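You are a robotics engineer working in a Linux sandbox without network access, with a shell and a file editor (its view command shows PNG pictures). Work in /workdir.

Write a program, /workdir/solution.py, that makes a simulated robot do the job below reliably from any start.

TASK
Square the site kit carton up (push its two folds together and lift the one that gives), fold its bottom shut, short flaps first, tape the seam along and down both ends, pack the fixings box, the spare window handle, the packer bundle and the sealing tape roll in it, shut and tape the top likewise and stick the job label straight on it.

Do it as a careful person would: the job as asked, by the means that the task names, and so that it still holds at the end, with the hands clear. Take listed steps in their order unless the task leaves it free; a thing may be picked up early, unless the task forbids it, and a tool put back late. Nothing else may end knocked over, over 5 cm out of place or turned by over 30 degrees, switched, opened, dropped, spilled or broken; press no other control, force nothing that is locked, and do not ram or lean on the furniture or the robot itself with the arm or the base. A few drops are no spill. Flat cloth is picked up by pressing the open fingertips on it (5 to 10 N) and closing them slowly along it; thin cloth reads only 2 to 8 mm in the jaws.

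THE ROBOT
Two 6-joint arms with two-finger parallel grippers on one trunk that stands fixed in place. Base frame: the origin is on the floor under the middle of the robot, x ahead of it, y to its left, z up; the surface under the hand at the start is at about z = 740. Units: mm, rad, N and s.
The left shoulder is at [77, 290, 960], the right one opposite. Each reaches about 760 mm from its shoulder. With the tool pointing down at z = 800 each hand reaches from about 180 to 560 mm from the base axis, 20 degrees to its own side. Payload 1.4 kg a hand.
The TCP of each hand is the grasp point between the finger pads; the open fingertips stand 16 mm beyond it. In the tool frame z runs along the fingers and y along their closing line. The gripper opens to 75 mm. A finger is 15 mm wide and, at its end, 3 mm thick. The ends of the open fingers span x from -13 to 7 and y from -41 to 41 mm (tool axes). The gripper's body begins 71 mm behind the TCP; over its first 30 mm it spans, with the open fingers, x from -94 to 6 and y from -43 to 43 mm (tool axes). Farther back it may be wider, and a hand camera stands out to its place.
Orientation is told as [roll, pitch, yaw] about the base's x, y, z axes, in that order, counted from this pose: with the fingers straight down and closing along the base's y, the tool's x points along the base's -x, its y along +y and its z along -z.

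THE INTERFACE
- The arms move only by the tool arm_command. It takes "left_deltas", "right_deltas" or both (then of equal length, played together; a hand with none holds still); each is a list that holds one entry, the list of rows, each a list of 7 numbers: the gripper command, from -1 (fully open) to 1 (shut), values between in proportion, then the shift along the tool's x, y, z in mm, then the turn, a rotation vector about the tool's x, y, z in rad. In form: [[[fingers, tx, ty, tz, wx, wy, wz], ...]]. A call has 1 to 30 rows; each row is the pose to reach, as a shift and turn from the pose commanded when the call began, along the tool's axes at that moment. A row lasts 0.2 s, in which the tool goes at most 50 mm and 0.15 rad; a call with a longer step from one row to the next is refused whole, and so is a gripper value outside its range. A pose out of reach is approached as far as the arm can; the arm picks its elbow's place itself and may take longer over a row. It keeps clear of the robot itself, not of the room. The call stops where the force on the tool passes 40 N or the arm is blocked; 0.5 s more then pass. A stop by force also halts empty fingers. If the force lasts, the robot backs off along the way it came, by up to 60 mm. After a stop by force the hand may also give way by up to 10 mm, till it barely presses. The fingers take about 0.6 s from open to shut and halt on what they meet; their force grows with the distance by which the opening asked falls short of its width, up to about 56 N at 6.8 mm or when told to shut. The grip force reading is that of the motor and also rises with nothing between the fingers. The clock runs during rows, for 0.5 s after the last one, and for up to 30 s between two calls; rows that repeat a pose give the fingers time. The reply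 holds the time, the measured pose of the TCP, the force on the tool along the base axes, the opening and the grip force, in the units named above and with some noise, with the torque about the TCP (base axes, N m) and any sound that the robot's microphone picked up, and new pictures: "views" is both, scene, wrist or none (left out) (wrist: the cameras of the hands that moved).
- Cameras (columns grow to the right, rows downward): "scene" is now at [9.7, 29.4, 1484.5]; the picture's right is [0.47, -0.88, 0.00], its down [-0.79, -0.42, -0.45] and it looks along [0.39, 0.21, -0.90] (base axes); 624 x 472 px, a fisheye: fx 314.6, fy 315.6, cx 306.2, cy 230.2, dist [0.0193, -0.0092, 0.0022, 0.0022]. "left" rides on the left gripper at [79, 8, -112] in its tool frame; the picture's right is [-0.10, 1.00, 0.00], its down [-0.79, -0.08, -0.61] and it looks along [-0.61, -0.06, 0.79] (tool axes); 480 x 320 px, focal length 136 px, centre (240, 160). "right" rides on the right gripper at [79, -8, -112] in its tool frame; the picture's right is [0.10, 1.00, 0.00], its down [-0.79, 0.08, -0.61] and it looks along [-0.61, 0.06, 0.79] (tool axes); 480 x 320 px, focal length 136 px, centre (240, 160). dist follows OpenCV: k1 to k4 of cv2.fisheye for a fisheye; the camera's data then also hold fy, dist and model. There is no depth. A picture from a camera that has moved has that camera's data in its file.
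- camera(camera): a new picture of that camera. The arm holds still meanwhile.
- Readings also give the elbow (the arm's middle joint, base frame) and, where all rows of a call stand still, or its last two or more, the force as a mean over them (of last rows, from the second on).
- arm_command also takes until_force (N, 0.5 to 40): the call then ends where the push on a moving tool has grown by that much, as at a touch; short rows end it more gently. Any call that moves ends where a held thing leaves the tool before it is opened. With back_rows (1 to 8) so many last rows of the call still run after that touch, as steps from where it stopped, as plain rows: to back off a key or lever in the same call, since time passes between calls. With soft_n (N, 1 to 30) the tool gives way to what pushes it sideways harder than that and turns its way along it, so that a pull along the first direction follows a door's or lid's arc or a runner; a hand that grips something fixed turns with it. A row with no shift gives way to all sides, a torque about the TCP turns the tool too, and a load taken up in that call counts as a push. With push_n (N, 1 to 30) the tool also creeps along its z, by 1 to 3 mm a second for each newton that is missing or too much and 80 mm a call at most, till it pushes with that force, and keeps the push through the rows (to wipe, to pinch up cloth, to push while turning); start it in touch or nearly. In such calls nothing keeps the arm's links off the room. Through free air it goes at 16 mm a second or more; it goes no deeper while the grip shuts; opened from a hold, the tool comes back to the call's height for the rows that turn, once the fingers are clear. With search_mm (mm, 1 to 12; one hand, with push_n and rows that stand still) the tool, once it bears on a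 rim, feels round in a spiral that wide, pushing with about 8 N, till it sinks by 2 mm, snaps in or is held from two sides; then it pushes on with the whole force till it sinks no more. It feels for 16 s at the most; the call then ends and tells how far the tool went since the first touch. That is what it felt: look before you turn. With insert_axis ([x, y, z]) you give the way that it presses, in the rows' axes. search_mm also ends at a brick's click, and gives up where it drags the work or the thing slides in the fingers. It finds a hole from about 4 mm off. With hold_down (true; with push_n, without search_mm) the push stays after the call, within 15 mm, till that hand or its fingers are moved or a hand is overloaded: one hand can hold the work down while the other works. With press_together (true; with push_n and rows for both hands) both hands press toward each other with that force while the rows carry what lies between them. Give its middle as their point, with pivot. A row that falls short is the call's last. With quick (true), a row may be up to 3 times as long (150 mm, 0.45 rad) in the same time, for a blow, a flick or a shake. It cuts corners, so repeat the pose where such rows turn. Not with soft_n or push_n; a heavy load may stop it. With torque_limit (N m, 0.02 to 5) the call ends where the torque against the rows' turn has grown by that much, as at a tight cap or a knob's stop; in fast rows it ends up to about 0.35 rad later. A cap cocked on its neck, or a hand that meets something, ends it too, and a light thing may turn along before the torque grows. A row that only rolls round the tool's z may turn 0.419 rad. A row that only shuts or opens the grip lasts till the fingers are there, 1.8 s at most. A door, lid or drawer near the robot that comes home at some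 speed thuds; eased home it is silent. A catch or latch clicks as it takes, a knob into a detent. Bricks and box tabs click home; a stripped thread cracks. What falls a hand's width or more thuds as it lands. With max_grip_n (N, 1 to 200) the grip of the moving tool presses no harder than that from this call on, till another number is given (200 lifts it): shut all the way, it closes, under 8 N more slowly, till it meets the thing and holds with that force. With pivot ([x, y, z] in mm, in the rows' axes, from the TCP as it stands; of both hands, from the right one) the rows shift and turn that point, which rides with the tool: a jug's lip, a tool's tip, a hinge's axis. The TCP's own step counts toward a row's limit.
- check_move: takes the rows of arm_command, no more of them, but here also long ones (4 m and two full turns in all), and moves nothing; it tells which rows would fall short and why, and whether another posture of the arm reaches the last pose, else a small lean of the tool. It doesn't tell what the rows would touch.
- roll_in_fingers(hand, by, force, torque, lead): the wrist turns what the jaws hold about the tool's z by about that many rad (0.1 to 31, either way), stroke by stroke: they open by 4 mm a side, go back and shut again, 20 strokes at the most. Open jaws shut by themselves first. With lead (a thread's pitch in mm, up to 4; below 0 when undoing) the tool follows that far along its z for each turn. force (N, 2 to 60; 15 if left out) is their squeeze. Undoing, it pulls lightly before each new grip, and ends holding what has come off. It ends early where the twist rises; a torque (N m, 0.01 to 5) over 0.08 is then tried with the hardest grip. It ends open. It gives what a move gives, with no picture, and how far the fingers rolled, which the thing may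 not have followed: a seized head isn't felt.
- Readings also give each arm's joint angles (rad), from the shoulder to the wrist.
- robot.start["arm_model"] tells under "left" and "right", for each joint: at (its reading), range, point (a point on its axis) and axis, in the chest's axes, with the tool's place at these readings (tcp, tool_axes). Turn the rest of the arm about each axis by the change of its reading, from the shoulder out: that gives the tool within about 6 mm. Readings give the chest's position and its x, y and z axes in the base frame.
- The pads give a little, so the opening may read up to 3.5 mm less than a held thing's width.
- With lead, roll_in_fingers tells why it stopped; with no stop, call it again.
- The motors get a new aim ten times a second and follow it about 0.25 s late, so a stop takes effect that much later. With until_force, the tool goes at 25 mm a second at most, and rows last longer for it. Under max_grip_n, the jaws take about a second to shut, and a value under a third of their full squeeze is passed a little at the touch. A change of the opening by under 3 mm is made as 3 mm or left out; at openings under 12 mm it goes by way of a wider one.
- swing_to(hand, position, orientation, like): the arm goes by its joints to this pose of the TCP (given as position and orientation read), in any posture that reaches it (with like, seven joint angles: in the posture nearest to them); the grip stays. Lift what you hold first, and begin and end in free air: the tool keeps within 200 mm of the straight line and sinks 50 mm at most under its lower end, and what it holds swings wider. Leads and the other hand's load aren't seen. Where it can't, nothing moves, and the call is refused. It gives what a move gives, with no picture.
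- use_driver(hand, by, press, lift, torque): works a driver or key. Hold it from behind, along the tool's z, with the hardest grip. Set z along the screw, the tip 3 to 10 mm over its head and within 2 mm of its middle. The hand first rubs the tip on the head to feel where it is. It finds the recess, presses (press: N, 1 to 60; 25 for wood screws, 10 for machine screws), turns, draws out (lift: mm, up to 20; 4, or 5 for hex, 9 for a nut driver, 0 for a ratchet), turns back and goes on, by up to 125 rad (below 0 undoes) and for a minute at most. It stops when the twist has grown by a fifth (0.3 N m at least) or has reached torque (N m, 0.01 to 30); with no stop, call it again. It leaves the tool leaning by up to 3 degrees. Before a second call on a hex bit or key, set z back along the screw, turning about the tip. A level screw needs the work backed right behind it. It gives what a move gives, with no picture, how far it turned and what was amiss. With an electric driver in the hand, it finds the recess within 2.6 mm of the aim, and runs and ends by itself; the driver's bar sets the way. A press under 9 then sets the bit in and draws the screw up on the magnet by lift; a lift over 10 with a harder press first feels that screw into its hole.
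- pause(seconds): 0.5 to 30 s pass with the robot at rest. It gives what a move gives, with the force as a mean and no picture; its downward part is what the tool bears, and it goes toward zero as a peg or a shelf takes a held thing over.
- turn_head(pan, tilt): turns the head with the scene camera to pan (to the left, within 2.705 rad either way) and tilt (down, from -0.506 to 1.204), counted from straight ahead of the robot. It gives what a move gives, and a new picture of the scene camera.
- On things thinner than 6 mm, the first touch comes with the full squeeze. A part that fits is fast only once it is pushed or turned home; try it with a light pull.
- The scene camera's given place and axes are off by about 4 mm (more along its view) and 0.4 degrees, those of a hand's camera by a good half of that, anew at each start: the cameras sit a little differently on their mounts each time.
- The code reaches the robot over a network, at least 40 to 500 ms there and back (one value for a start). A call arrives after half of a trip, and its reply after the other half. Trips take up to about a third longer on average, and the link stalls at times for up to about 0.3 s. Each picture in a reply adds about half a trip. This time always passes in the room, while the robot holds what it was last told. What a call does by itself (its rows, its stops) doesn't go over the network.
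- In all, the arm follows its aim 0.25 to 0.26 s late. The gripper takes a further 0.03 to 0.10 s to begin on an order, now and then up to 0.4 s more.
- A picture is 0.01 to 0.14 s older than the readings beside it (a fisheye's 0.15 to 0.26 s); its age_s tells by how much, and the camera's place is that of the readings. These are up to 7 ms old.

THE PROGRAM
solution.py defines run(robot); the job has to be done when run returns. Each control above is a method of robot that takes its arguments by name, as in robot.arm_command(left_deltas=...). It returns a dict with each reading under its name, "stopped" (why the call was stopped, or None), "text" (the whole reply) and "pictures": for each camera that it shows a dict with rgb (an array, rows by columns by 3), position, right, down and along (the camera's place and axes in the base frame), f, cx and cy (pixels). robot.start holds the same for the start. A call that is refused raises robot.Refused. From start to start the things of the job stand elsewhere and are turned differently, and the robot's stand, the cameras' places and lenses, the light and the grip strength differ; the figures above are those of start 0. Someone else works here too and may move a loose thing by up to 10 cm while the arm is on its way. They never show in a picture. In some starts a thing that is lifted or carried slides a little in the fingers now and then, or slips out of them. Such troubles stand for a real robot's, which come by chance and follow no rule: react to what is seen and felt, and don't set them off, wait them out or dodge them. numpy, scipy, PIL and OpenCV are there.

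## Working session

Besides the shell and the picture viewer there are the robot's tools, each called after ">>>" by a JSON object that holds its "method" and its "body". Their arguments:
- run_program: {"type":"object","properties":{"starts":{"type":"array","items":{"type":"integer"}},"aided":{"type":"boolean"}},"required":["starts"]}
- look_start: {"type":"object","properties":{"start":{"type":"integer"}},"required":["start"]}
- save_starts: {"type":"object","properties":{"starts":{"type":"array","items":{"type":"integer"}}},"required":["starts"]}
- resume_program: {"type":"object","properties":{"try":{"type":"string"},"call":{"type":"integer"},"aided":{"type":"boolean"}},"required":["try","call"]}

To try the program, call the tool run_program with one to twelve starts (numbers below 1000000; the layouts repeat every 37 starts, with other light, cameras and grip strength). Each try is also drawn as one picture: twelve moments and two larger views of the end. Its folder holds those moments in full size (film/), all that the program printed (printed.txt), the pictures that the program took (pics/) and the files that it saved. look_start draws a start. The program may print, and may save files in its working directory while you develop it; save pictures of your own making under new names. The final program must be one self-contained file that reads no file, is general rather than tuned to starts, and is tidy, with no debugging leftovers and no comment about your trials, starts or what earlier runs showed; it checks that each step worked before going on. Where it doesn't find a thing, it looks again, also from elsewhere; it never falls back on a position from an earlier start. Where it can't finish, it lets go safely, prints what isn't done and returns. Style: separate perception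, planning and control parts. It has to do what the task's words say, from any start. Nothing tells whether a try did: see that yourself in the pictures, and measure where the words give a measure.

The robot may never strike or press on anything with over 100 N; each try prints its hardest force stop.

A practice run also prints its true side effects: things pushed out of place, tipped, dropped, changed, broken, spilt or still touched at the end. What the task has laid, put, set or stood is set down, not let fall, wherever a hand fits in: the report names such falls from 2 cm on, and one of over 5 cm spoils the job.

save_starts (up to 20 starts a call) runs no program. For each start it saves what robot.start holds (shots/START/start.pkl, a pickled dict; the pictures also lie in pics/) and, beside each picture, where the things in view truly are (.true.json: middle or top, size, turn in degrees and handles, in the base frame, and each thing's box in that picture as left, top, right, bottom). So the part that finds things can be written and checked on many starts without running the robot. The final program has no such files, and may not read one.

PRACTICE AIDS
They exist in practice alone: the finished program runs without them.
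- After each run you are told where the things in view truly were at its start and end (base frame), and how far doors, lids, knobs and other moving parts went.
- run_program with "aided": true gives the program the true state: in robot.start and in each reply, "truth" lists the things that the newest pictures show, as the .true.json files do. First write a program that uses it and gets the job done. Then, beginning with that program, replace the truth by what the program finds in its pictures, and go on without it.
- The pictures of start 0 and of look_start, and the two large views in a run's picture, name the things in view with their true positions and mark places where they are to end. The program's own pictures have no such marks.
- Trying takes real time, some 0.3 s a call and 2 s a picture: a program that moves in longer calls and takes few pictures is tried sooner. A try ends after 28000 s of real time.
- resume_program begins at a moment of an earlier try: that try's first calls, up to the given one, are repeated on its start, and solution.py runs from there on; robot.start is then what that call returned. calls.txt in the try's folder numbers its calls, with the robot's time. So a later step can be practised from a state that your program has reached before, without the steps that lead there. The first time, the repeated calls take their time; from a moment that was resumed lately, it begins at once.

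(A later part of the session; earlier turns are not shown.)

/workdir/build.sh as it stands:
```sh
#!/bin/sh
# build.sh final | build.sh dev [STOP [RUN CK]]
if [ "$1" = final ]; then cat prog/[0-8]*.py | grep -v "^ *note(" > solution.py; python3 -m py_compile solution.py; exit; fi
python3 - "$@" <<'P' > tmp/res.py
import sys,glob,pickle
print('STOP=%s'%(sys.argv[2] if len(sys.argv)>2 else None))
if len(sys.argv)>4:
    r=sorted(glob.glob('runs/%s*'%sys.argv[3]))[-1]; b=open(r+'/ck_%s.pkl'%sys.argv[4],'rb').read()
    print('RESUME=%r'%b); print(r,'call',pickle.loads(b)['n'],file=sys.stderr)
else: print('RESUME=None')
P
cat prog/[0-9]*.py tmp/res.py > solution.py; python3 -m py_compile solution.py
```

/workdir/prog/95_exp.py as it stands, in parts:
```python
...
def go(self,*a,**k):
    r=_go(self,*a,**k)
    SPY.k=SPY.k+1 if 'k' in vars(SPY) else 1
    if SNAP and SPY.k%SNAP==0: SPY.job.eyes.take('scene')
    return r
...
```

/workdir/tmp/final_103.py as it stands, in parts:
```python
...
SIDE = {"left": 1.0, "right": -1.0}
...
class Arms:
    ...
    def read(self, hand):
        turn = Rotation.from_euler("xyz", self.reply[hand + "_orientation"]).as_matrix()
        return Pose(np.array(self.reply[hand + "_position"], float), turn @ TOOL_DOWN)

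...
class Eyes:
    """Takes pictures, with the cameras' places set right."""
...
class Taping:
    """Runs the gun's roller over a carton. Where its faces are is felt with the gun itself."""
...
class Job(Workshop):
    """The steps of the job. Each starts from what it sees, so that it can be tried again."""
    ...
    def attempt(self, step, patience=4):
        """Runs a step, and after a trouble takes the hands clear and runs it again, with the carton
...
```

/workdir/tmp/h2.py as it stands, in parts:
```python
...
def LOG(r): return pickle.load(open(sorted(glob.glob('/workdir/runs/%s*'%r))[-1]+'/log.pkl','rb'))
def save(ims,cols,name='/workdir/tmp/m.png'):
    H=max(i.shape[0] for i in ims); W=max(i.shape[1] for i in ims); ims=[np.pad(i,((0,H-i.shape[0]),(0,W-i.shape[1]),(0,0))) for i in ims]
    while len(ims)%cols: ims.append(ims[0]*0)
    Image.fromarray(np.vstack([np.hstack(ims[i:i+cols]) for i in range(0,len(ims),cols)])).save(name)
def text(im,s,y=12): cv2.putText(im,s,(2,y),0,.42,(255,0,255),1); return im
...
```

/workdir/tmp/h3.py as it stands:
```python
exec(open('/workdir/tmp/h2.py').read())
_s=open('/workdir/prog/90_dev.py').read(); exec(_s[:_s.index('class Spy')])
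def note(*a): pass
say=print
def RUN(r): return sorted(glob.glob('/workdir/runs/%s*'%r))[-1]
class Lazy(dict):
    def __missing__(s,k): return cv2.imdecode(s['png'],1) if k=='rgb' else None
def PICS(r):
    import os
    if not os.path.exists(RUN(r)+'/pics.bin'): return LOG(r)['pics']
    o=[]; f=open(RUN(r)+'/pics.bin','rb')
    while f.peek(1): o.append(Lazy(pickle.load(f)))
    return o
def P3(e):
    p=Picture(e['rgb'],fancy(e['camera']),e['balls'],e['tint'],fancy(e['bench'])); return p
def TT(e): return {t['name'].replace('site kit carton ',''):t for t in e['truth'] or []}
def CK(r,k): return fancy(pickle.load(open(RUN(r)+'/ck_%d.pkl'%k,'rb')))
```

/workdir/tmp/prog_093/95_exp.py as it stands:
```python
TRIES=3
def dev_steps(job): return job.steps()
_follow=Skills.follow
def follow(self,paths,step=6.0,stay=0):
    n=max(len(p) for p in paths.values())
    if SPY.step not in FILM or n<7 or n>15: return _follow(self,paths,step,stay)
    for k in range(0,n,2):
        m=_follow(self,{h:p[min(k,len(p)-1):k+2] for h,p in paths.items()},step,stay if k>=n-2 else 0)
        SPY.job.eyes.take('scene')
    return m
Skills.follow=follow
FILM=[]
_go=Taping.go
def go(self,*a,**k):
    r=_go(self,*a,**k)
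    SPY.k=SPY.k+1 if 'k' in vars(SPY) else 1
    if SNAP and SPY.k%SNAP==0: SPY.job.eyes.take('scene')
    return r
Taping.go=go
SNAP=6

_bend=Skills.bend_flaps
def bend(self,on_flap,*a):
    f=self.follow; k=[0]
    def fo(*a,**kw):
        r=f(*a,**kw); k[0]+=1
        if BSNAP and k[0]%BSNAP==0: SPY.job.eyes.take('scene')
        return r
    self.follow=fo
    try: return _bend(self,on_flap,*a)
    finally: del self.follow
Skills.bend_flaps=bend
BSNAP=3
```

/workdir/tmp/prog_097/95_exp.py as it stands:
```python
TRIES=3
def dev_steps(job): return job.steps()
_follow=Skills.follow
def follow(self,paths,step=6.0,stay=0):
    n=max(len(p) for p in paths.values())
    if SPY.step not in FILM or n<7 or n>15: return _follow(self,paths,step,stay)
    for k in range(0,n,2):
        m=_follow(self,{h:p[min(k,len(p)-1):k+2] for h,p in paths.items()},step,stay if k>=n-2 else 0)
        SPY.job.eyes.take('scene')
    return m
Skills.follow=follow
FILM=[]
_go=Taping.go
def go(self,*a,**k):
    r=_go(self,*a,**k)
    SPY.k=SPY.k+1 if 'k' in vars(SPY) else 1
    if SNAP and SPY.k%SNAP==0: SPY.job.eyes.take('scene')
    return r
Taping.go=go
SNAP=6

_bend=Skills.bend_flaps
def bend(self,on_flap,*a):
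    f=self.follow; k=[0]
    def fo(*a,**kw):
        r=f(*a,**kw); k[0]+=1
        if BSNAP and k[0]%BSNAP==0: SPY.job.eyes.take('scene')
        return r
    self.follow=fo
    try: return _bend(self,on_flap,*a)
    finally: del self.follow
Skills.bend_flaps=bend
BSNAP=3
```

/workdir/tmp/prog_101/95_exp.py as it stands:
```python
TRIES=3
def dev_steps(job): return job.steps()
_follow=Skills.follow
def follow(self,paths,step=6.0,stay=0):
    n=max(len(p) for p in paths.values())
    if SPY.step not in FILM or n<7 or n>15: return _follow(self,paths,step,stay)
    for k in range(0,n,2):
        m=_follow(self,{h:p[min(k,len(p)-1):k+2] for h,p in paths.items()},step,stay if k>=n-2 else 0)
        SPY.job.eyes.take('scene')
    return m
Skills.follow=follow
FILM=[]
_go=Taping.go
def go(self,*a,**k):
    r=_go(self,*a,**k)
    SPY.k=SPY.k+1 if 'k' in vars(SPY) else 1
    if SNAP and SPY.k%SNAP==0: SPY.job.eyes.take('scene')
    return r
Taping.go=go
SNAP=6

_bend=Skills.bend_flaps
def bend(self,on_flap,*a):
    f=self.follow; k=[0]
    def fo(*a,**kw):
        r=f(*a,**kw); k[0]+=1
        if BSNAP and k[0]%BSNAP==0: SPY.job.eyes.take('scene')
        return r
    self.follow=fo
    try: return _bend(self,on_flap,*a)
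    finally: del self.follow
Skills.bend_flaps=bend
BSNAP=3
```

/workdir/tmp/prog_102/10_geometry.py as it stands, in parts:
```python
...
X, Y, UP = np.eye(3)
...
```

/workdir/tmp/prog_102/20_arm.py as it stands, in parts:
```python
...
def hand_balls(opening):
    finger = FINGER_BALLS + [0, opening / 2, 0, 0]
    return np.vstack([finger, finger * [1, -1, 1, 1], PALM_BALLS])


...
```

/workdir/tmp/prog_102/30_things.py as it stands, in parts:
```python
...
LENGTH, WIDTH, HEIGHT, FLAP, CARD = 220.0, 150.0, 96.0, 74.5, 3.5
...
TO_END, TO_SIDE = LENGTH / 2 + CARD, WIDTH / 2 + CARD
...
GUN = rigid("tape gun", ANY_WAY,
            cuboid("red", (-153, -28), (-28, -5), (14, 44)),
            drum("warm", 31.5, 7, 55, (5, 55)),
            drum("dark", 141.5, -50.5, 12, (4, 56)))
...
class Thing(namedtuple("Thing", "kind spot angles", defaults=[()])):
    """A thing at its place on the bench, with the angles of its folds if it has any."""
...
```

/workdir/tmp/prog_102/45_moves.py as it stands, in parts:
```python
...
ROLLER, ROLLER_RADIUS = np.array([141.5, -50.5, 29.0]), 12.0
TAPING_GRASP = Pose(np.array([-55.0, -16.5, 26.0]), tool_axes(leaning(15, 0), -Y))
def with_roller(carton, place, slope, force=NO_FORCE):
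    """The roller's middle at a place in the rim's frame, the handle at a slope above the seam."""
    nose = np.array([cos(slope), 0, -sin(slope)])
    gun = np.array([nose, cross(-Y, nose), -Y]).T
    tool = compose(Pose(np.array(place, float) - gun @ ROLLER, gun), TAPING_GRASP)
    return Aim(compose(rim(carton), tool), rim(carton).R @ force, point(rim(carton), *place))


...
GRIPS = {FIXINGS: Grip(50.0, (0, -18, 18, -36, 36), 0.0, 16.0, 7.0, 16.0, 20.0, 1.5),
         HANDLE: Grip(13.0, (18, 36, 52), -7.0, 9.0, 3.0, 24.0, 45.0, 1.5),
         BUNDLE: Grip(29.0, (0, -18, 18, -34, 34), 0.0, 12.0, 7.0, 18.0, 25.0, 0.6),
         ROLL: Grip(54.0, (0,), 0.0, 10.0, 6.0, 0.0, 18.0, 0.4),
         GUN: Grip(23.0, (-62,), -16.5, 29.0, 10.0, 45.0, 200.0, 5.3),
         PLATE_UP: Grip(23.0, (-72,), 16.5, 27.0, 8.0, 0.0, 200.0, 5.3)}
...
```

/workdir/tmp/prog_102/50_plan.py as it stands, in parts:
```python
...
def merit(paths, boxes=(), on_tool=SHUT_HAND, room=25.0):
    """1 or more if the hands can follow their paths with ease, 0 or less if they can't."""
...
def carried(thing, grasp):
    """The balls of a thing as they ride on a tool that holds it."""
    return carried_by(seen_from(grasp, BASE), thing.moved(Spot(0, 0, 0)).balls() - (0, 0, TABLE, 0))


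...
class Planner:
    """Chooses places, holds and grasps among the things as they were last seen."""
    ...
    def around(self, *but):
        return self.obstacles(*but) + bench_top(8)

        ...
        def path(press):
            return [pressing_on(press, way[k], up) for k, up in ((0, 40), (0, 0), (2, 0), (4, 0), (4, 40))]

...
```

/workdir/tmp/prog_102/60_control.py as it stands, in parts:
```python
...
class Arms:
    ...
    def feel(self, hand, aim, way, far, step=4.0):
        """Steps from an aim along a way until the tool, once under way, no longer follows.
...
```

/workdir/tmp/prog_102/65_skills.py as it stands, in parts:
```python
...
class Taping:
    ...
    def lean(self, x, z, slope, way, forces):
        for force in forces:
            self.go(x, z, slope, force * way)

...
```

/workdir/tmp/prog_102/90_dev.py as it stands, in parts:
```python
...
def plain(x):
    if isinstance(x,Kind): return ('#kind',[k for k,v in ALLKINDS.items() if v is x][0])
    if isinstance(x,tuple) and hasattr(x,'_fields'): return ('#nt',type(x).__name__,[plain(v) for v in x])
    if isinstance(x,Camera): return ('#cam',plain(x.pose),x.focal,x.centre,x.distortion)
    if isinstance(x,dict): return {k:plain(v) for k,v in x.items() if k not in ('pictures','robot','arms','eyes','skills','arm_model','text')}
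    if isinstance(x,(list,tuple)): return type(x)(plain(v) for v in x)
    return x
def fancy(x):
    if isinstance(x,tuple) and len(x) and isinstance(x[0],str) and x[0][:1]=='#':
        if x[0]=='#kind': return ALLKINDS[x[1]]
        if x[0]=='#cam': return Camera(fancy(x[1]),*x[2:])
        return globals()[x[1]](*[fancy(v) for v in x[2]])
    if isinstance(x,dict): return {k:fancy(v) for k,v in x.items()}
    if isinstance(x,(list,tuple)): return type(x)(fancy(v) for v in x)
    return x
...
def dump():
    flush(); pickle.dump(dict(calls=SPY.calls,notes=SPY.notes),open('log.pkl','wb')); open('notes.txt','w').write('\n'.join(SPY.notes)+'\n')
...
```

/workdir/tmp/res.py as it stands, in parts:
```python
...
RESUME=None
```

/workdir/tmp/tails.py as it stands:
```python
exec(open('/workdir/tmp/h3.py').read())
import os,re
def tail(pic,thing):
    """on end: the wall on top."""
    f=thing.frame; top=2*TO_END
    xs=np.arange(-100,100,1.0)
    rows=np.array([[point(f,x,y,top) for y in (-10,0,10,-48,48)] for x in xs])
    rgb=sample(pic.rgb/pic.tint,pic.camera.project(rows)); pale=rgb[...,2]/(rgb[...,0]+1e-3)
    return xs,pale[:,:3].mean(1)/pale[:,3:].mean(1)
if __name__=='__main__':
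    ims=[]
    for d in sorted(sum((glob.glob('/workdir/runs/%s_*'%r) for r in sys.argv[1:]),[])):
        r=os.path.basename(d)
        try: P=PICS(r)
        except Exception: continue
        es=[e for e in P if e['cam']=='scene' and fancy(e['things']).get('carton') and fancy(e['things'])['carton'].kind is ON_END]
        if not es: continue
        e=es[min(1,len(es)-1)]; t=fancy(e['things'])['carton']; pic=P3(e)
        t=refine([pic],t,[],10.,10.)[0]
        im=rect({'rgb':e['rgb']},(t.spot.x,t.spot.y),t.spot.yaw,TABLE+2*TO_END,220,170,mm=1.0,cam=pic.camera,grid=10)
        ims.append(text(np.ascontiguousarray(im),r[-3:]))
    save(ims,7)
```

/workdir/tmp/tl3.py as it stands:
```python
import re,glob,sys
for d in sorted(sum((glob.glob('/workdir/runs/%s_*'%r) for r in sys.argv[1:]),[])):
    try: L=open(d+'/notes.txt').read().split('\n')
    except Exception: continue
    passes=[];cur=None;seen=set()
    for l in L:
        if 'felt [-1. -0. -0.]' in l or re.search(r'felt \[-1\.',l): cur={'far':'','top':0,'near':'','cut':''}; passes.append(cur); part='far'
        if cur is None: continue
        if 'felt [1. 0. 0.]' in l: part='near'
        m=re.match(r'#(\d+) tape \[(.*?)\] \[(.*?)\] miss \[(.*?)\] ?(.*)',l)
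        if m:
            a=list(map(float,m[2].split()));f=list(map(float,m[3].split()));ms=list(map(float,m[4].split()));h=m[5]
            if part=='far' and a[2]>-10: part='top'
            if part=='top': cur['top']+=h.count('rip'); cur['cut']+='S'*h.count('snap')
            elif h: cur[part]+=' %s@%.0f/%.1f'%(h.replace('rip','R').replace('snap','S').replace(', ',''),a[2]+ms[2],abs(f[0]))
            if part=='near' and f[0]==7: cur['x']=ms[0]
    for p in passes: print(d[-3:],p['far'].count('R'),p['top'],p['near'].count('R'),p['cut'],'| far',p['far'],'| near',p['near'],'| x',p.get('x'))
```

```bash
cd /workdir; cp -r prog tmp/prog_103; cat prog/95_exp.py; cat > tmp/replay.py <<'E'
# replay.py RUN CK -> tmp/near_<start>_<ck>.pkl : the state just before the near wall
exec(open('/workdir/tmp/h3.py').read())
r,k=sys.argv[1],int(sys.argv[2]); d=CK(r,k); calls={c['n']:c for c in LOG(r)['calls']}; pics={e['n']:e for e in PICS(r)}
class Fake:
    Refused=type('Refused',(Exception,),{}); start=d['A']['reply']; n=d['n']
    def __getattr__(s,name):
        def call(**kw):
            s.n+=1
            if s.n not in calls: return {}
            c=calls[s.n]; assert c['name']==name,(s.n,name,c['name']); return dict(c['reply'],text='')
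        return call
F=Fake(); job=Job(F); vars(job).update(d['job']); vars(job.arms).update(d['A']); vars(job.eyes).update(d['E']); job.eyes.bench=job.bench
def take(self,name):
    F.n+=1; e=pics[F.n]; assert e['cam']==name,(F.n,name); return P3(e),fancy(e['given'])
Eyes.take=take
class Done(BaseException): pass
def near(self,dropped):
    nxt=fancy(calls[F.n+1]['told'])
    print('call',F.n,'told diff',[np.abs(nxt[h].p-job.arms.told[h].p).max() for h in SIDE],'dropped',dropped,self.error,self.sunk)
    st=plain(dict(job=vars(job),A=vars(job.arms),E=vars(job.eyes),n=F.n,T={},at=-1,taping=dict(carton=self.carton,error=self.error,sunk=self.sunk),dropped=dropped))
    pickle.dump(st,open(RUN(r)+'/ck_near%d.pkl'%k,'wb')); raise Done
Taping.down_the_near_end=near
try: job.attempt(job.tape)
except Done: pass
E
python3 tmp/replay.py 102_start680 5; python3 tmp/replay.py 102_start682 5;  grep -n "def taping_spot" -B42 -A40 prog/50_plan.py
```

```text
TRIES=4
def dev_steps(job): return job.steps()
_follow=Skills.follow
def follow(self,paths,step=6.0,stay=0):
    n=max(len(p) for p in paths.values())
    if SPY.step not in FILM or n<7 or n>15: return _follow(self,paths,step,stay)
    for k in range(0,n,2):
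        m=_follow(self,{h:p[min(k,len(p)-1):k+2] for h,p in paths.items()},step,stay if k>=n-2 else 0)
        SPY.job.eyes.take('scene')
    return m
Skills.follow=follow
FILM=[]
_go=Taping.go
def go(self,*a,**k):
    r=_go(self,*a,**k)
    SPY.k=SPY.k+1 if 'k' in vars(SPY) else 1
    if SNAP and SPY.k%SNAP==0: SPY.job.eyes.take('scene')
    return r
Taping.go=go
SNAP=0

_bend=Skills.bend_flaps
def bend(self,on_flap,*a):
    f=self.follow; k=[0]
    def fo(*a,**kw):
        r=f(*a,**kw); k[0]+=1
        if BSNAP and k[0]%BSNAP==0: SPY.job.eyes.take('scene')
        return r
    self.follow=fo
    try: return _bend(self,on_flap,*a)
    finally: del self.follow
Skills.bend_flaps=bend
BSNAP=0
596-        def straight(start):
597-            return self.shift(start, carrying, [start.moved(spot)])
598-
599-        if carton.kind is UPSIDE_DOWN and max(carton.angles[2:]) < 15:
600-            best = self.by_flap(carton, carton.moved(spot))
601-            if best.merit >= 0.5:
602-                return best
603-        best = straight(carton)
604-        if best.merit < 0.5 and carton.kind is UPSIDE_DOWN and min(carton.angles) > 75:
605-            best = max(best, self.shift(carton, functools.partial(carrying, lift=FEEDER_HEIGHT + 40),
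606-                                        [carton.moved(spot)]), key=lambda choice: choice.merit)
607-        halfway = between(carton.spot, spot, 0.5)
608-        by_ends = carton.spot.yaw < -50 and carton.kind is not ON_END
609-        if best.merit < 0.5:
610-            stops = self.carton_spots((-38, -46, -54) if by_ends else (halfway.yaw, -3), halfway)[:160]
611-            best = max(best, self.shift(carton, functools.partial(carrying, by_ends=by_ends),
612-                                        map(carton.moved, stops), lambda stop: [straight(stop).merit]),
613-                       key=lambda choice: choice.merit)
614-        return best
615-
616-    def short_flap_merits(self, carton):
617-        yield self.standing_room(carton, inside=68.0)
618-        yield merit(short_flap_paths(carton), self.around("carton"))
619-
620-    def crease(self, carton, side):
621-        def merits(crease):
622-            ways = (0, 55), (0, 0), (CREASED, 0), (CREASE_REST, 55)
623-            yield merit({crease.hand: [creasing(crease, carton, *way) for way in ways]}, self.around("carton"))
624-
625-        hands = ("right", "left")[::side]
626-        return choose((Crease(hand, side, turn) for turn in (20, 35, 50) for hand in hands), merits)
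627-
628-    def folding_spot(self, carton):
629-        def merits(there):
630-            yield from self.short_flap_merits(there)
631-            if there is not carton and carton.kind is UPSIDE_DOWN:
632-                yield self.by_flap(carton, there).merit
633-
634-        if carton.kind is UPRIGHT:
635-            return self.spot_for(carton, merits, self.carton_spots((-14, -19, -24), ALONG))
636-        return self.spot_for(carton, merits, self.carton_spots((-80, -90, -98), ACROSS))
637-
638:    def taping_spot(self, carton):
639-        gun = np.vstack([carried(Thing(GUN, carton.spot), TAPING_GRASP), hand_balls(GRIPS[GUN].width)])
640-
641-        def merits(carton):
642-            paths = taping_paths(carton)
643-            yield self.standing_room(carton, inside=80.0)
644-            yield (66 - droop_under_gun(paths["right"][0].pose)) / 14  # more would overtax the arm
645-            yield merit(long_flap_paths(carton), self.around("carton"))
646-            yield merit(paths, self.around("carton", GUN.name), gun, 18)
647-            yield from (self.crease(carton, side).merit for side in uncreased(carton))
648-
649-        return self.spot_for(carton, merits, self.carton_spots((-7, -14, -19, -24, -30), ALONG))
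650-
651-    def packing_spot(self, carton):
652-        def merits(carton):
653-            yield self.standing_room(carton, 40, 62.0)
654-            yield from packing_merits(carton)
655-
656-        return self.spot_for(carton, merits, self.carton_spots((-20,), carton.spot))
657-
658-    def spot_aside(self, carton):
659-        def merits(there):
660-            yield ramp(-there.spot.y, 20, 100)
661-            yield self.standing_room(there)
662-
663-        return self.spot_for(carton, merits, self.carton_spots((-20,), carton.spot))
664-
665-    def spot_off(self, carton, hidden):
666-        """Well away from a place that the carton hides or crowds, and rather to its left."""
667-        def merits(there):
668-            yield ramp(abs(there.spot.y - hidden.y) + 0.4 * (hidden.x - there.spot.x), 100, 320)
669-            yield self.standing_room(there, inside=80.0)
670-
671-        return self.spot_for(carton, merits, self.carton_spots((-10, -20), Spot(350, 160, -10)))
672-
673-    def tipping_spot(self, carton, tipping):
674-        def merits(there):
675-            yield self.standing_room(there)
676-            yield fit_hold(tipping(there, there.spot), self.around("carton")).merit
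677-
678-        return self.spot_for(carton, merits, self.carton_spots((-12, 0), carton.spot))Traceback (most recent call last):
  File "/workdir/tmp/replay.py", line 23, in <module>
    try: job.attempt(job.tape)
         ~~~~~~~~~~~^^^^^^^^^^
  File "/workdir/prog/70_job.py", line 526, in attempt
    return step()
  File "/workdir/prog/70_job.py", line 380, in tape
    self.run_the_gun_over()
    ~~~~~~~~~~~~~~~~~~~~~^^
  File "/workdir/prog/70_job.py", line 391, in run_the_gun_over
    carton = self.confirm(carton)
  File "/workdir/prog/70_job.py", line 139, in confirm
    if not cleared and (has_moved(self.eyes.head(), thing, others)
                        ~~~~~~~~~^^^^^^^^^^^^^^^^^^^^^^^^^^^^^^^^^
  File "/workdir/prog/40_camera.py", line 369, in has_moved
    return not near(found.spot, thing.spot, 11, 7)
               ~~~~^^^^^^^^^^^^^^^^^^^^^^^^^^^^^^^
TypeError: near() takes 2 positional arguments but 4 were given
Traceback (most recent call last):
  File "/workdir/tmp/replay.py", line 23, in <module>
    try: job.attempt(job.tape)
         ~~~~~~~~~~~^^^^^^^^^^
  File "/workdir/prog/70_job.py", line 526, in attempt
    return step()
  File "/workdir/prog/70_job.py", line 380, in tape
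    self.run_the_gun_over()
    ~~~~~~~~~~~~~~~~~~~~~^^
  File "/workdir/prog/70_job.py", line 391, in run_the_gun_over
    carton = self.confirm(carton)
  File "/workdir/prog/70_job.py", line 139, in confirm
    if not cleared and (has_moved(self.eyes.head(), thing, others)
                        ~~~~~~~~~^^^^^^^^^^^^^^^^^^^^^^^^^^^^^^^^^
  File "/workdir/prog/40_camera.py", line 369, in has_moved
    return not near(found.spot, thing.spot, 11, 7)
               ~~~~^^^^^^^^^^^^^^^^^^^^^^^^^^^^^^^
TypeError: near() takes 2 positional arguments but 4 were given
```

```bash
cd /workdir; sed -i 's/^def near(/def at_wall(/; s/down_the_near_end=near/down_the_near_end=at_wall/' tmp/replay.py; python3 tmp/replay.py 102_start680 5; python3 tmp/replay.py 102_start682 5;  grep -n "^def taping_paths" -A22 prog/*.py | cut -d- -f3-; grep -n "^def merit" -A32 prog/50_plan.py; grep -n "^def slope_at_side" -A12 prog/*.py | cut -d- -f3-
```

```text
call 380 told diff [np.float64(0.0030791940990297917), np.float64(0.07648326402517114)] dropped 0.0 [-1.4  3.3 -8.3] -5.474080069148613
call 383 told diff [np.float64(0.011833179720440512), np.float64(0.29837948158214544)] dropped 0.0 [  0.9  -1.9 -10.2] -2.889046575992097
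prog/50_plan.py:206:def taping_paths(carton):
    end, top = TO_END + ROLLER_RADIUS, CARD + ROLLER_RADIUS
    return {"right": [with_roller(carton, (x, 0, z), slope) for x, z, slope in (
        (end + 25, top + 15, 85), (end + 25, top - 60, 88), (78, top, 84), (0, top, 60),
        (-55, top, 43), (-end - 20, top, 43), (-end, top - 60, 43), (-end, top - 60, 62))]}


def slope_at_side(carton):
    """The slope at which the gun can be set against the carton's right side, or None."""
    def merits(slope):
        yield merit({"right": [with_roller(carton, (80, -TO_SIDE - ROLLER[2] - gap, z), slope)
                               for gap, z in ((30, 45), (25, -25), (0, -25))]}) - 0.5

    return choose((85, 75, 65, 50), merits, 0.5).option


def label_paths(pinch, feeder):
    frame = label_frame(feeder)
    return {pinch.hand: [pinching(pinch, frame, *LABEL_PEEL[0], back=50)]
            + [pinching(pinch, frame, *way) for way in LABEL_PEEL[::3]]}


def laying_paths(pinch, carton):
98:def merit(paths, boxes=(), on_tool=SHUT_HAND, room=25.0):
99-    """1 or more if the hands can follow their paths with ease, 0 or less if they can't."""
100-    postures, least = [], math.inf
101-    for hand, path in paths.items():
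102-        for aim in path:
103-            postures.append((hand, inverse(hand, aim.pose)))
104-            least = min(least, ease(postures[-1][1]))
105-            if least <= 0:
106-                return least
107-    return min(least, *(clearance(hand, q, on_tool, boxes) / room for hand, q in postures))
108-
109-
110-def choose(options, merits, enough=1.0):
111-    """The first option whose merits are all enough, else the one whose worst merit is best."""
112-    best = Choice(0.0, None)
113-    for option in options:
114-        worst = math.inf
115-        for value in merits(option):
116-            worst = min(worst, value)
117-            if worst <= best.merit:
118-                break
119-        if worst > best.merit:
120-            best = Choice(worst, option)
121-        if best.merit >= enough:
122-            break
123-    return best
124-
125-
126-def first_good(choices, enough):
127-    return choose(choices, lambda choice: [choice.merit], enough).option or Choice(0.0, None)
128-
129-
130-def arms_apart(left, right):
prog/50_plan.py:213:def slope_at_side(carton):
    """The slope at which the gun can be set against the carton's right side, or None."""
    def merits(slope):
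        yield merit({"right": [with_roller(carton, (80, -TO_SIDE - ROLLER[2] - gap, z), slope)
                               for gap, z in ((30, 45), (25, -25), (0, -25))]}) - 0.5

    return choose((85, 75, 65, 50), merits, 0.5).option


def label_paths(pinch, feeder):
    frame = label_frame(feeder)
    return {pinch.hand: [pinching(pinch, frame, *LABEL_PEEL[0], back=50)]
            + [pinching(pinch, frame, *way) for way in LABEL_PEEL[::3]]}
```

```bash
cd /workdir; cat > tmp/sl.py <<'E'
exec(open('/workdir/tmp/h3.py').read())
import os
end, top = TO_END + ROLLER_RADIUS, CARD + ROLLER_RADIUS
for d in sorted(glob.glob('/workdir/runs/102_*')+glob.glob('/workdir/runs/093_*')):
    r=os.path.basename(d)
    for k in (5,13):
        try: c=CK(r,k)
        except Exception: continue
        carton=c['job']['things']['carton']
        gun = np.vstack([carried(Thing(GUN, carton.spot), TAPING_GRASP), hand_balls(GRIPS[GUN].width)])
        P=Planner(c['job']['bench'],c['job']['things'],[]); B=P.around('carton',GUN.name)
        row=[]
        for s in (43,38,34,30):
            row.append('%d: '%s+' '.join('%5.2f'%merit({'right':[with_roller(carton,(x,0,top+z),s)]},B,gun,18) for x,z in ((-end-20,-20),(-end,-20),(-end,-62))))
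        print(r[-3:],k,np.array(carton.spot).round(),' | '.join(row))
E
python3 tmp/sl.py; grep -n "^def ease" -A8 prog/*.py | cut -d- -f3-
```

```text
559 5 [420. -39. -20.] 43:  1.37  2.50  2.50 | 38:  0.36  1.48  1.48 | 34: -0.36  0.73  0.73 | 30: -1.02  0.05  0.05
559 13 [446. -37. -23.] 43:  2.79  2.85  1.80 | 38:  1.84  2.66  1.16 | 34:  1.13  2.14  0.69 | 30:  0.48  1.53  0.20
563 5 [ 351. -170.  -19.] 43:  0.95  0.98 -0.24 | 38:  0.38  0.67 -0.41 | 34: -0.37  0.45 -0.47 | 30: -0.78  0.05 -0.47
563 13 [418. 118. -18.] 43:  0.83  1.69  0.65 | 38:  0.05  0.91 -0.02 | 34: -0.53  0.33 -0.56 | 30: -1.07 -0.20 -1.01
570 5 [420.  23. -19.] 43:  1.30  2.16  2.16 | 38:  0.37  1.38  1.38 | 34: -0.35  0.72  0.72 | 30: -1.01  0.06  0.06
570 13 [450. -38. -18.] 43:  2.37  2.30  1.69 | 38:  2.16  2.07  1.56 | 34:  1.41  1.92  0.91 | 30:  0.72  1.81  0.20
572 5 [420.  24. -20.] 43:  1.10  1.97  1.97 | 38:  0.30  1.18  1.18 | 34: -0.35  0.59  0.59 | 30: -1.01  0.04  0.04
572 13 [451. -50. -21.] 43:  2.45  2.36  1.75 | 38:  2.11  2.15  1.46 | 34:  1.38  2.02  0.91 | 30:  0.72  1.77  0.20
576 5 [418. -44. -19.] 43:  1.36  2.52  2.52 | 38:  0.32  1.47  1.47 | 34: -0.44  0.70  0.70 | 30: -1.12  0.00  0.00
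579 5 [423. -37. -19.] 43:  1.57  2.71  2.71 | 38:  0.55  1.68  1.68 | 34: -0.18  0.92  0.92 | 30: -0.85  0.24  0.24
579 13 [433. -38. -19.] 43:  2.22  2.25  1.32 | 38:  1.19  2.04  0.66 | 34:  0.44  1.57  0.15 | 30: -0.25  0.87 -0.26
580 5 [402. -78. -17.] 43:  1.54  2.61  1.95 | 38:  0.63  1.70  1.64 | 34: -0.03  1.03  1.03 | 30: -0.64  0.43  0.43
580 13 [ 453. -105.  -22.] 43:  1.47  1.41  0.64 | 38:  1.21  1.11  0.45 | 34:  1.04  0.90  0.36 | 30:  0.91  0.73  0.20
583 5 [ 403. -100.  -20.] 43:  1.72  2.77  1.91 | 38:  0.83  1.87  1.60 | 34:  0.17  1.22  1.22 | 30: -0.42  0.63  0.63
583 13 [ 430. -104.  -24.] 43:  1.69  1.56  0.81 | 38:  1.51  1.33  0.28 | 34:  0.89  1.18 -0.24 | 30:  0.25  1.08 -0.66
585 5 [403. -59. -19.] 43:  0.85  2.01  2.01 | 38: -0.13  0.99  0.99 | 34: -0.74  0.27  0.27 | 30: -1.06 -0.33 -0.33
585 13 [438. -38. -17.] 43:  2.21  2.13  1.50 | 38:  1.61  1.90  0.99 | 34:  0.84  1.75  0.50 | 30:  0.14  1.29  0.09
586 5 [ 399. -123.  -19.] 43:  1.58  2.69  1.60 | 38:  0.63  1.74  1.24 | 34: -0.06  1.05  0.95 | 30: -0.69  0.42  0.42
586 13 [ 429. -111.  -22.] 43:  1.37  1.26  0.45 | 38:  1.14  0.99  0.29 | 34:  1.00  0.80 -0.20 | 30:  0.89  0.65 -0.62
587 5 [420. -35. -18.] 43:  1.59  2.75  2.73 | 38:  0.54  1.71  1.71 | 34: -0.23  0.93  0.93 | 30: -0.93  0.23  0.23
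587 13 [435. -59. -18.] 43:  1.79  1.72  1.01 | 38:  1.57  1.45  0.80 | 34:  1.10  1.28  0.30 | 30:  0.46  1.14 -0.11
590 5 [404. -55. -20.] 43:  0.73  1.91  1.91 | 38: -0.30  0.87  0.87 | 34: -1.01  0.11  0.11 | 30: -1.38 -0.55 -0.55
590 13 [ 455. -100.  -22.] 43:  1.62  1.56  0.82 | 38:  1.38  1.27  0.65 | 34:  1.23  1.08  0.58 | 30:  1.11  0.93  0.20
667 5 [421. -42. -19.] 43:  1.55  2.70  2.70 | 38:  0.51  1.66  1.66 | 34: -0.25  0.89  0.89 | 30: -0.93  0.19  0.19
667 13 [411.  -6.  -6.] 43:  1.46  1.45  0.70 | 38:  0.92  1.11  0.46 | 34:  0.23  0.86 -0.05 | 30: -0.40  0.66 -0.50
668 5 [421. -37. -20.] 43:  1.44  2.56  2.56 | 38:  0.44  1.54  1.54 | 34: -0.29  0.80  0.80 | 30: -0.95  0.12  0.12
668 13 [447. -58. -23.] 43:  2.58  2.46  1.80 | 38:  1.87  2.29  1.17 | 34:  1.17  2.15  0.70 | 30:  0.52  1.56  0.20
671 5 [414. -57. -20.] 43:  1.28  2.46  2.46 | 38:  0.23  1.41  1.41 | 34: -0.53  0.64  0.64 | 30: -1.19 -0.05 -0.05
671 13 [452. -80. -22.] 43:  1.97  1.89  1.22 | 38:  1.77  1.65  1.09 | 34:  1.65  1.49  0.92 | 30:  0.99  1.37  0.20
672 5 [414. -42. -16.] 43:  1.58  2.74  2.48 | 38:  0.57  1.71  1.71 | 34: -0.13  0.97  0.97 | 30: -0.67  0.32  0.32
672 13 [431. -41. -17.] 43:  2.04  1.95  1.29 | 38:  1.37  1.71  0.67 | 34:  0.61  1.56  0.16 | 30: -0.07  1.07 -0.26
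673 5 [411. -39. -19.] 43:  0.96  2.13  2.13 | 38: -0.08  1.08  1.08 | 34: -0.84  0.31  0.31 | 30: -1.52 -0.39 -0.39
673 13 [428. -38. -17.] 43:  2.12  2.03  1.16 | 38:  1.09  1.80  0.48 | 34:  0.32  1.49 -0.04 | 30: -0.37  0.78 -0.46
675 5 [420. -59. -19.] 43:  1.83  3.00  2.43 | 38:  0.81  1.97  1.97 | 34:  0.09  1.22  1.22 | 30: -0.51  0.55  0.55
675 13 [452. -97. -23.] 43:  1.70  1.63  0.90 | 38:  1.48  1.36  0.75 | 34:  1.33  1.18  0.69 | 30:  1.23  1.04  0.20
676 5 [416. -35. -18.] 43:  1.34  2.51  2.51 | 38:  0.29  1.46  1.46 | 34: -0.48  0.69  0.69 | 30: -1.18 -0.02 -0.02
676 13 [462. -56. -22.] 43:  2.44  2.36  1.76 | 38:  2.26  2.14  1.64 | 34:  2.01  2.00  0.94 | 30:  1.34  1.89  0.20
679 5 [414. -79. -18.] 43:  2.21  3.05  2.02 | 38:  1.30  2.36  1.71 | 34:  0.64  1.70  1.47 | 30:  0.04  1.10  1.10
679 13 [446. -35. -21.] 43:  2.80  2.71  1.84 | 38:  1.83  2.53  1.20 | 34:  1.11  2.16  0.72 | 30:  0.46  1.51  0.20
680 5 [415. -58. -19.] 43:  1.45  2.63  2.51 | 38:  0.42  1.58  1.58 | 34: -0.31  0.83  0.83 | 30: -0.91  0.15  0.15
680 13 [444. -73. -19.] 43:  1.66  1.60  0.88 | 38:  1.42  1.32  0.70 | 34:  1.27  1.12  0.63 | 30:  1.10  0.97  0.20
682 5 [417. -42. -18.] 43:  1.40  2.58  2.58 | 38:  0.36  1.53  1.53 | 34: -0.41  0.75  0.75 | 30: -1.11  0.05  0.05
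682 13 [449. -38. -21.] 43:  2.74  2.64  2.02 | 38:  2.03  2.45  1.39 | 34:  1.31  2.27  0.91 | 30:  0.65  1.71  0.20
685 5 [424. -37. -19.] 43:  1.65  2.79  2.79 | 38:  0.63  1.76  1.76 | 34: -0.12  1.00  1.00 | 30: -0.80  0.31  0.31
685 13 [435. -38. -18.] 43:  2.32  2.22  1.44 | 38:  1.34  2.01  0.78 | 34:  0.58  1.71  0.28 | 30: -0.11  1.01 -0.13
686 5 [420. -41. -19.] 43:  1.44  2.59  2.59 | 38:  0.41  1.55  1.55 | 34: -0.34  0.79  0.79 | 30: -1.03  0.09  0.09
686 13 [449. -63. -22.] 43:  2.25  2.15  1.52 | 38:  2.07  1.94  1.34 | 34:  1.33  1.80  0.87 | 30:  0.64  1.70  0.20
prog/20_arm.py:87:def ease(q):
    """1 or more if the joints are well within their limits and the arm has some reach to spare."""
    spare = 64.5 * ((q[2] - STRAIGHT) ** 2 - (LIMITS[2, 0] - STRAIGHT) ** 2)
    return min(joint_margin(q) / 0.15, spare / 12)


def within_limits(q):
    """An elbow that is too straight is bent in such a way that the hand only draws back."""
    bend = max(LIMITS[2, 0] + 0.015 - max(q[2], STRAIGHT), 0.0)
```

```bash
cd /workdir; cp prog/95_exp.py tmp/95_exp_base.py; cat >> prog/95_exp.py <<'E'

def dev_steps(job):
    d=fancy(pickle.loads(RESUME))
    def trial():
        t=Taping(job.arms,d['taping']['carton']); t.error,t.sunk=d['taping']['error'],d['taping']['sunk']
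        VARIANT(job,t)
    return [('trial',trial)]
TRIES=0
def shot(job):
    job.eyes.take('scene'); job.eyes.take('right')
def VARIANT(job,t):
    slope=43; E=t.END
    t.error[2]+=t.sunk
    t.lean(E-225,0,slope,-UP,(3,0)); t.go(-E-11,2,slope)
    t.feel(-E,-20,slope,X); shot(job)
    t.lean(-E,-21,slope,X,(1.5,3,5)); shot(job)
    t.lean(-E,-21,slope,X,(7,)); shot(job)
    for z in (-30,-40): t.go(-E,z,slope,7*X)
    shot(job)
    for s in (39,35,31): t.go(-E,-40,s,7*X)
    shot(job)
    for z in (-50,-60): t.go(-E,z,31,7*X)
    shot(job)
    for f in (8,9,10): t.go(-E,-60,31,f*X)
    shot(job)
    for z in (-70,-80): t.go(-E,z,31,7*X)
    shot(job)
    for s in range(36,74,5):
        job.arms.heard=''
        t.go(-E,-80,s,5*X)
        if 'snap' in job.arms.heard: break
    t.lean(-E,-80,s,X,(2,0)); t.go(-E-30,-50,50); t.go(-E-30,-50,50,y=-70); shot(job)
E
./build.sh dev None 102_start680 near5
```

```text
runs/102_start680 call 380
```

>>> {"method": "resume_program", "body": {"try": "102_start680", "call": 380}}

```text
start 680: the program ran to its end; ended at 1015 s after 57 calls; force stops 0; side effects: site carton back bottom is still touched; site gun is still touched; picture: runs/104_start680/film.png
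truly, at the start (base frame, mm): fixings box middle [288.0, 57.0, 756.0], turned 165.0 degrees; site kit carton inside top [350.0, -210.0, 818.0], turned -88.0 degrees; spare window handle middle [444.0, 104.0, 749.0], turned 49.0 degrees; packer bundle middle [366.0, 273.0, 752.0], turned 38.0 degrees; sealing tape roll middle [319.0, 155.0, 750.0], turned 68.0 degrees; job label middle [563.0, 73.0, 815.0], turned -97.0 degrees; site kit carton left bottom flap middle [309.0, -176.0, 748.0], turned to 0.0 degrees (shut 90.0, open 0.0); site kit carton front bottom flap middle [306.0, -211.0, 742.0], turned to 0.0 degrees (shut 90.0, open 0.0); site kit carton left wall middle [391.0, -173.0, 748.0], turned to 2.0 degrees (shut 90.0, open 0.0); site kit carton left top flap middle [473.0, -170.0, 748.0], turned to 0.0 degrees (shut 90.0, open 0.0); site kit carton back bottom flap middle [312.0, -361.0, 751.0], turned to 0.0 degrees (shut 90.0, open 0.0); site kit carton back wall middle [398.0, -358.0, 751.0], turned to 178.0 degrees (shut 90.0, open 0.0); site kit carton back top flap middle [484.0, -355.0, 751.0], turned to 0.0 degrees (shut 90.0, open 0.0); label feeder middle [589.0, 70.0, 777.0], turned -97.0 degrees
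truly, at the end (base frame, mm): fixings box middle [298.0, 378.0, 756.0], turned -171.0 degrees; site kit carton inside top [422.0, -64.0, 906.0], turned -15.0 degrees; spare window handle middle [520.0, 402.0, 749.0], turned 5.0 degrees; packer bundle middle [366.0, 273.0, 752.0], turned 38.0 degrees; sealing tape roll middle [462.0, 320.0, 750.0], turned 69.0 degrees; job label middle [563.0, 73.0, 815.0], turned -97.0 degrees; site kit carton back bottom flap middle [438.0, -29.0, 912.0], turned to 89.9 degrees (shut 90.0, open 0.0); site kit carton back wall middle [448.0, 8.0, 864.0], turned to 92.5 degrees (shut 90.0, open 0.0); red tape gun middle [188.0, -64.0, 1013.0], turned -14.0 degrees; site kit carton left bottom flap middle [353.0, -47.0, 908.0], turned to 89.8 degrees (shut 90.0, open 0.0); site kit carton front bottom flap middle [412.0, -102.0, 912.0], turned to 90.1 degrees (shut 90.0, open 0.0); site kit carton left wall middle [317.0, -36.0, 864.0], turned to 87.5 degrees (shut 90.0, open 0.0); site kit carton back top flap middle [448.0, 8.0, 778.0], turned to -0.2 degrees (shut 90.0, open 0.0); site kit carton left top flap middle [317.0, -36.0, 782.0], turned to 0.6 degrees (shut 90.0, open 0.0); label feeder middle [589.0, 70.0, 777.0], turned -97.0 degrees; leaflet middle [754.0, -275.0, 873.0], turned -84.0 degrees
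truly, parts that move: site kit carton left bottom flap turns from 90 (shut) to 0 (open) degrees: 0 at the start, 0 to 146.3 on the way, 89.8 at the end; site kit carton front bottom flap turns from 90 (shut) to 0 (open) degrees: 0 at the start, -0.5 to 90.3 on the way, 90.1 at the end; site kit carton left wall turns from 90 (shut) to 0 (open) degrees: 2 at the start, 2 to 135 on the way, 87.5 at the end; site kit carton left top flap turns from 90 (shut) to 0 (open) degrees: 0 at the start, 0 to 0.6 on the way, 0.6 at the end; site kit carton back bottom flap turns from 90 (shut) to 0 (open) degrees: 0 at the start, -7.3 to 89.9 on the way, 89.9 at the end; site kit carton back wall turns from 90 (shut) to 0 (open) degrees: 178 at the start, 45 to 178 on the way, 92.5 at the end; site kit carton back top flap turns from 90 (shut) to 0 (open) degrees: 0 at the start, -0.3 to 2.8 on the way, -0.2 at the end
#437 ended after 0 trial
```

```bash
cd /workdir; cat runs/104_start680/notes.txt; cat > tmp/pv.py <<'E'
exec(open('/workdir/tmp/h3.py').read())
P=PICS(sys.argv[1]); ims=[]
for e in P:
    if e['cam']=='scene': im=cv2.resize(np.ascontiguousarray(e['rgb'][130:330,190:420]),None,fx=1.7,fy=1.7,interpolation=cv2.INTER_CUBIC)
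    else: im=cv2.resize(np.ascontiguousarray(e['rgb'][0:200,125:355]),None,fx=1.7,fy=1.7,interpolation=cv2.INTER_CUBIC)
    ims.append(text(im,str(e['n'])))
save(ims,4)
E
python3 tmp/pv.py 104
```

```text
#381 tape [-99.5   0.    0.   43. ] [-0. -0. -3.] miss [-1.2  3.   0.2] 
#382 tape [-99.5   0.    0.   43. ] [-0. -0. -0.] miss [-0.7 10.6  6.8] 
#383 tape [-136.5    0.     2.    43. ] [0. 0. 0.] miss [1.2 3.5 5.9] 
#385 tape [-145.5    0.   -20.    43. ] [0. 0. 0.] miss [-0.9  0.1 -0.1] 
#394 felt [1. 0. 0.] 8.98
#397 tape [-125.5    0.   -21.    43. ] [1.5 0.  0. ] miss [-0.5 -4.3  0.2] 
#398 tape [-125.5    0.   -21.    43. ] [3. 0. 0.] miss [ 1.1 -5.6 -0.2] 
#399 tape [-125.5    0.   -21.    43. ] [5. 0. 0.] miss [ 2.7 -5.3 -2.4] rip
#402 tape [-125.5    0.   -21.    43. ] [7. 0. 0.] miss [11.6 -9.2 -1.3] 
#405 tape [-125.5    0.   -30.    43. ] [7. 0. 0.] miss [11.8 -3.5  4.2] 
#406 tape [-125.5    0.   -40.    43. ] [7. 0. 0.] miss [12.   2.   5.7] 
#409 tape [-125.5    0.   -40.    39. ] [7. 0. 0.] miss [12.4  1.7  1.2] 
#410 tape [-125.5    0.   -40.    35. ] [7. 0. 0.] miss [12.6 -2.3 -0.9] 
#411 tape [-125.5    0.   -40.    31. ] [7. 0. 0.] miss [13.  -5.5 -3.4] rip
#414 tape [-125.5    0.   -50.    31. ] [7. 0. 0.] miss [13.3 -3.2  0.6] rip
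#415 tape [-125.5    0.   -60.    31. ] [7. 0. 0.] miss [12.9 -1.3 -0.2] 
#418 tape [-125.5    0.   -60.    31. ] [8. 0. 0.] miss [13.7 -1.3  0.1] 
#419 tape [-125.5    0.   -60.    31. ] [9. 0. 0.] miss [13.8 -1.6  0.1] 
#420 tape [-125.5    0.   -60.    31. ] [10.  0.  0.] miss [18.7 -3.3  0.8] 
#423 tape [-125.5    0.   -70.    31. ] [7. 0. 0.] miss [17.3 -1.2 -1.5] 
#424 tape [-125.5    0.   -80.    31. ] [7. 0. 0.] miss [17.2  0.1  1.6] 
#427 tape [-125.5    0.   -80.    36. ] [5. 0. 0.] miss [15.6  5.1 -3. ] 
#428 tape [-125.5    0.   -80.    41. ] [5. 0. 0.] miss [15.4  4.  -2.6] 
#429 tape [-125.5    0.   -80.    46. ] [5. 0. 0.] miss [14.9  4.1 -1.5] 
#430 tape [-125.5    0.   -80.    51. ] [5. 0. 0.] miss [14.2  6.1  1. ] 
#431 tape [-125.5    0.   -80.    56. ] [5. 0. 0.] miss [12.6 16.5 12.6] snap
#432 tape [-125.5    0.   -80.    56. ] [2. 0. 0.] miss [ 9. 14. 10.] 
#433 tape [-125.5    0.   -80.    56. ] [0. 0. 0.] miss [-0.4  6.  -2.3] 
#434 tape [-155.5    0.   -50.    50. ] [0. 0. 0.] miss [ -3.4 -10.1 -17.7] 
#435 tape [-155.5  -70.   -50.    50. ] [0. 0. 0.] miss [-1.6 -0.3 -3.7] 
#437 == 0 trial cpu 1.02 clock 1014.20
#437 ended after 0 trial
```

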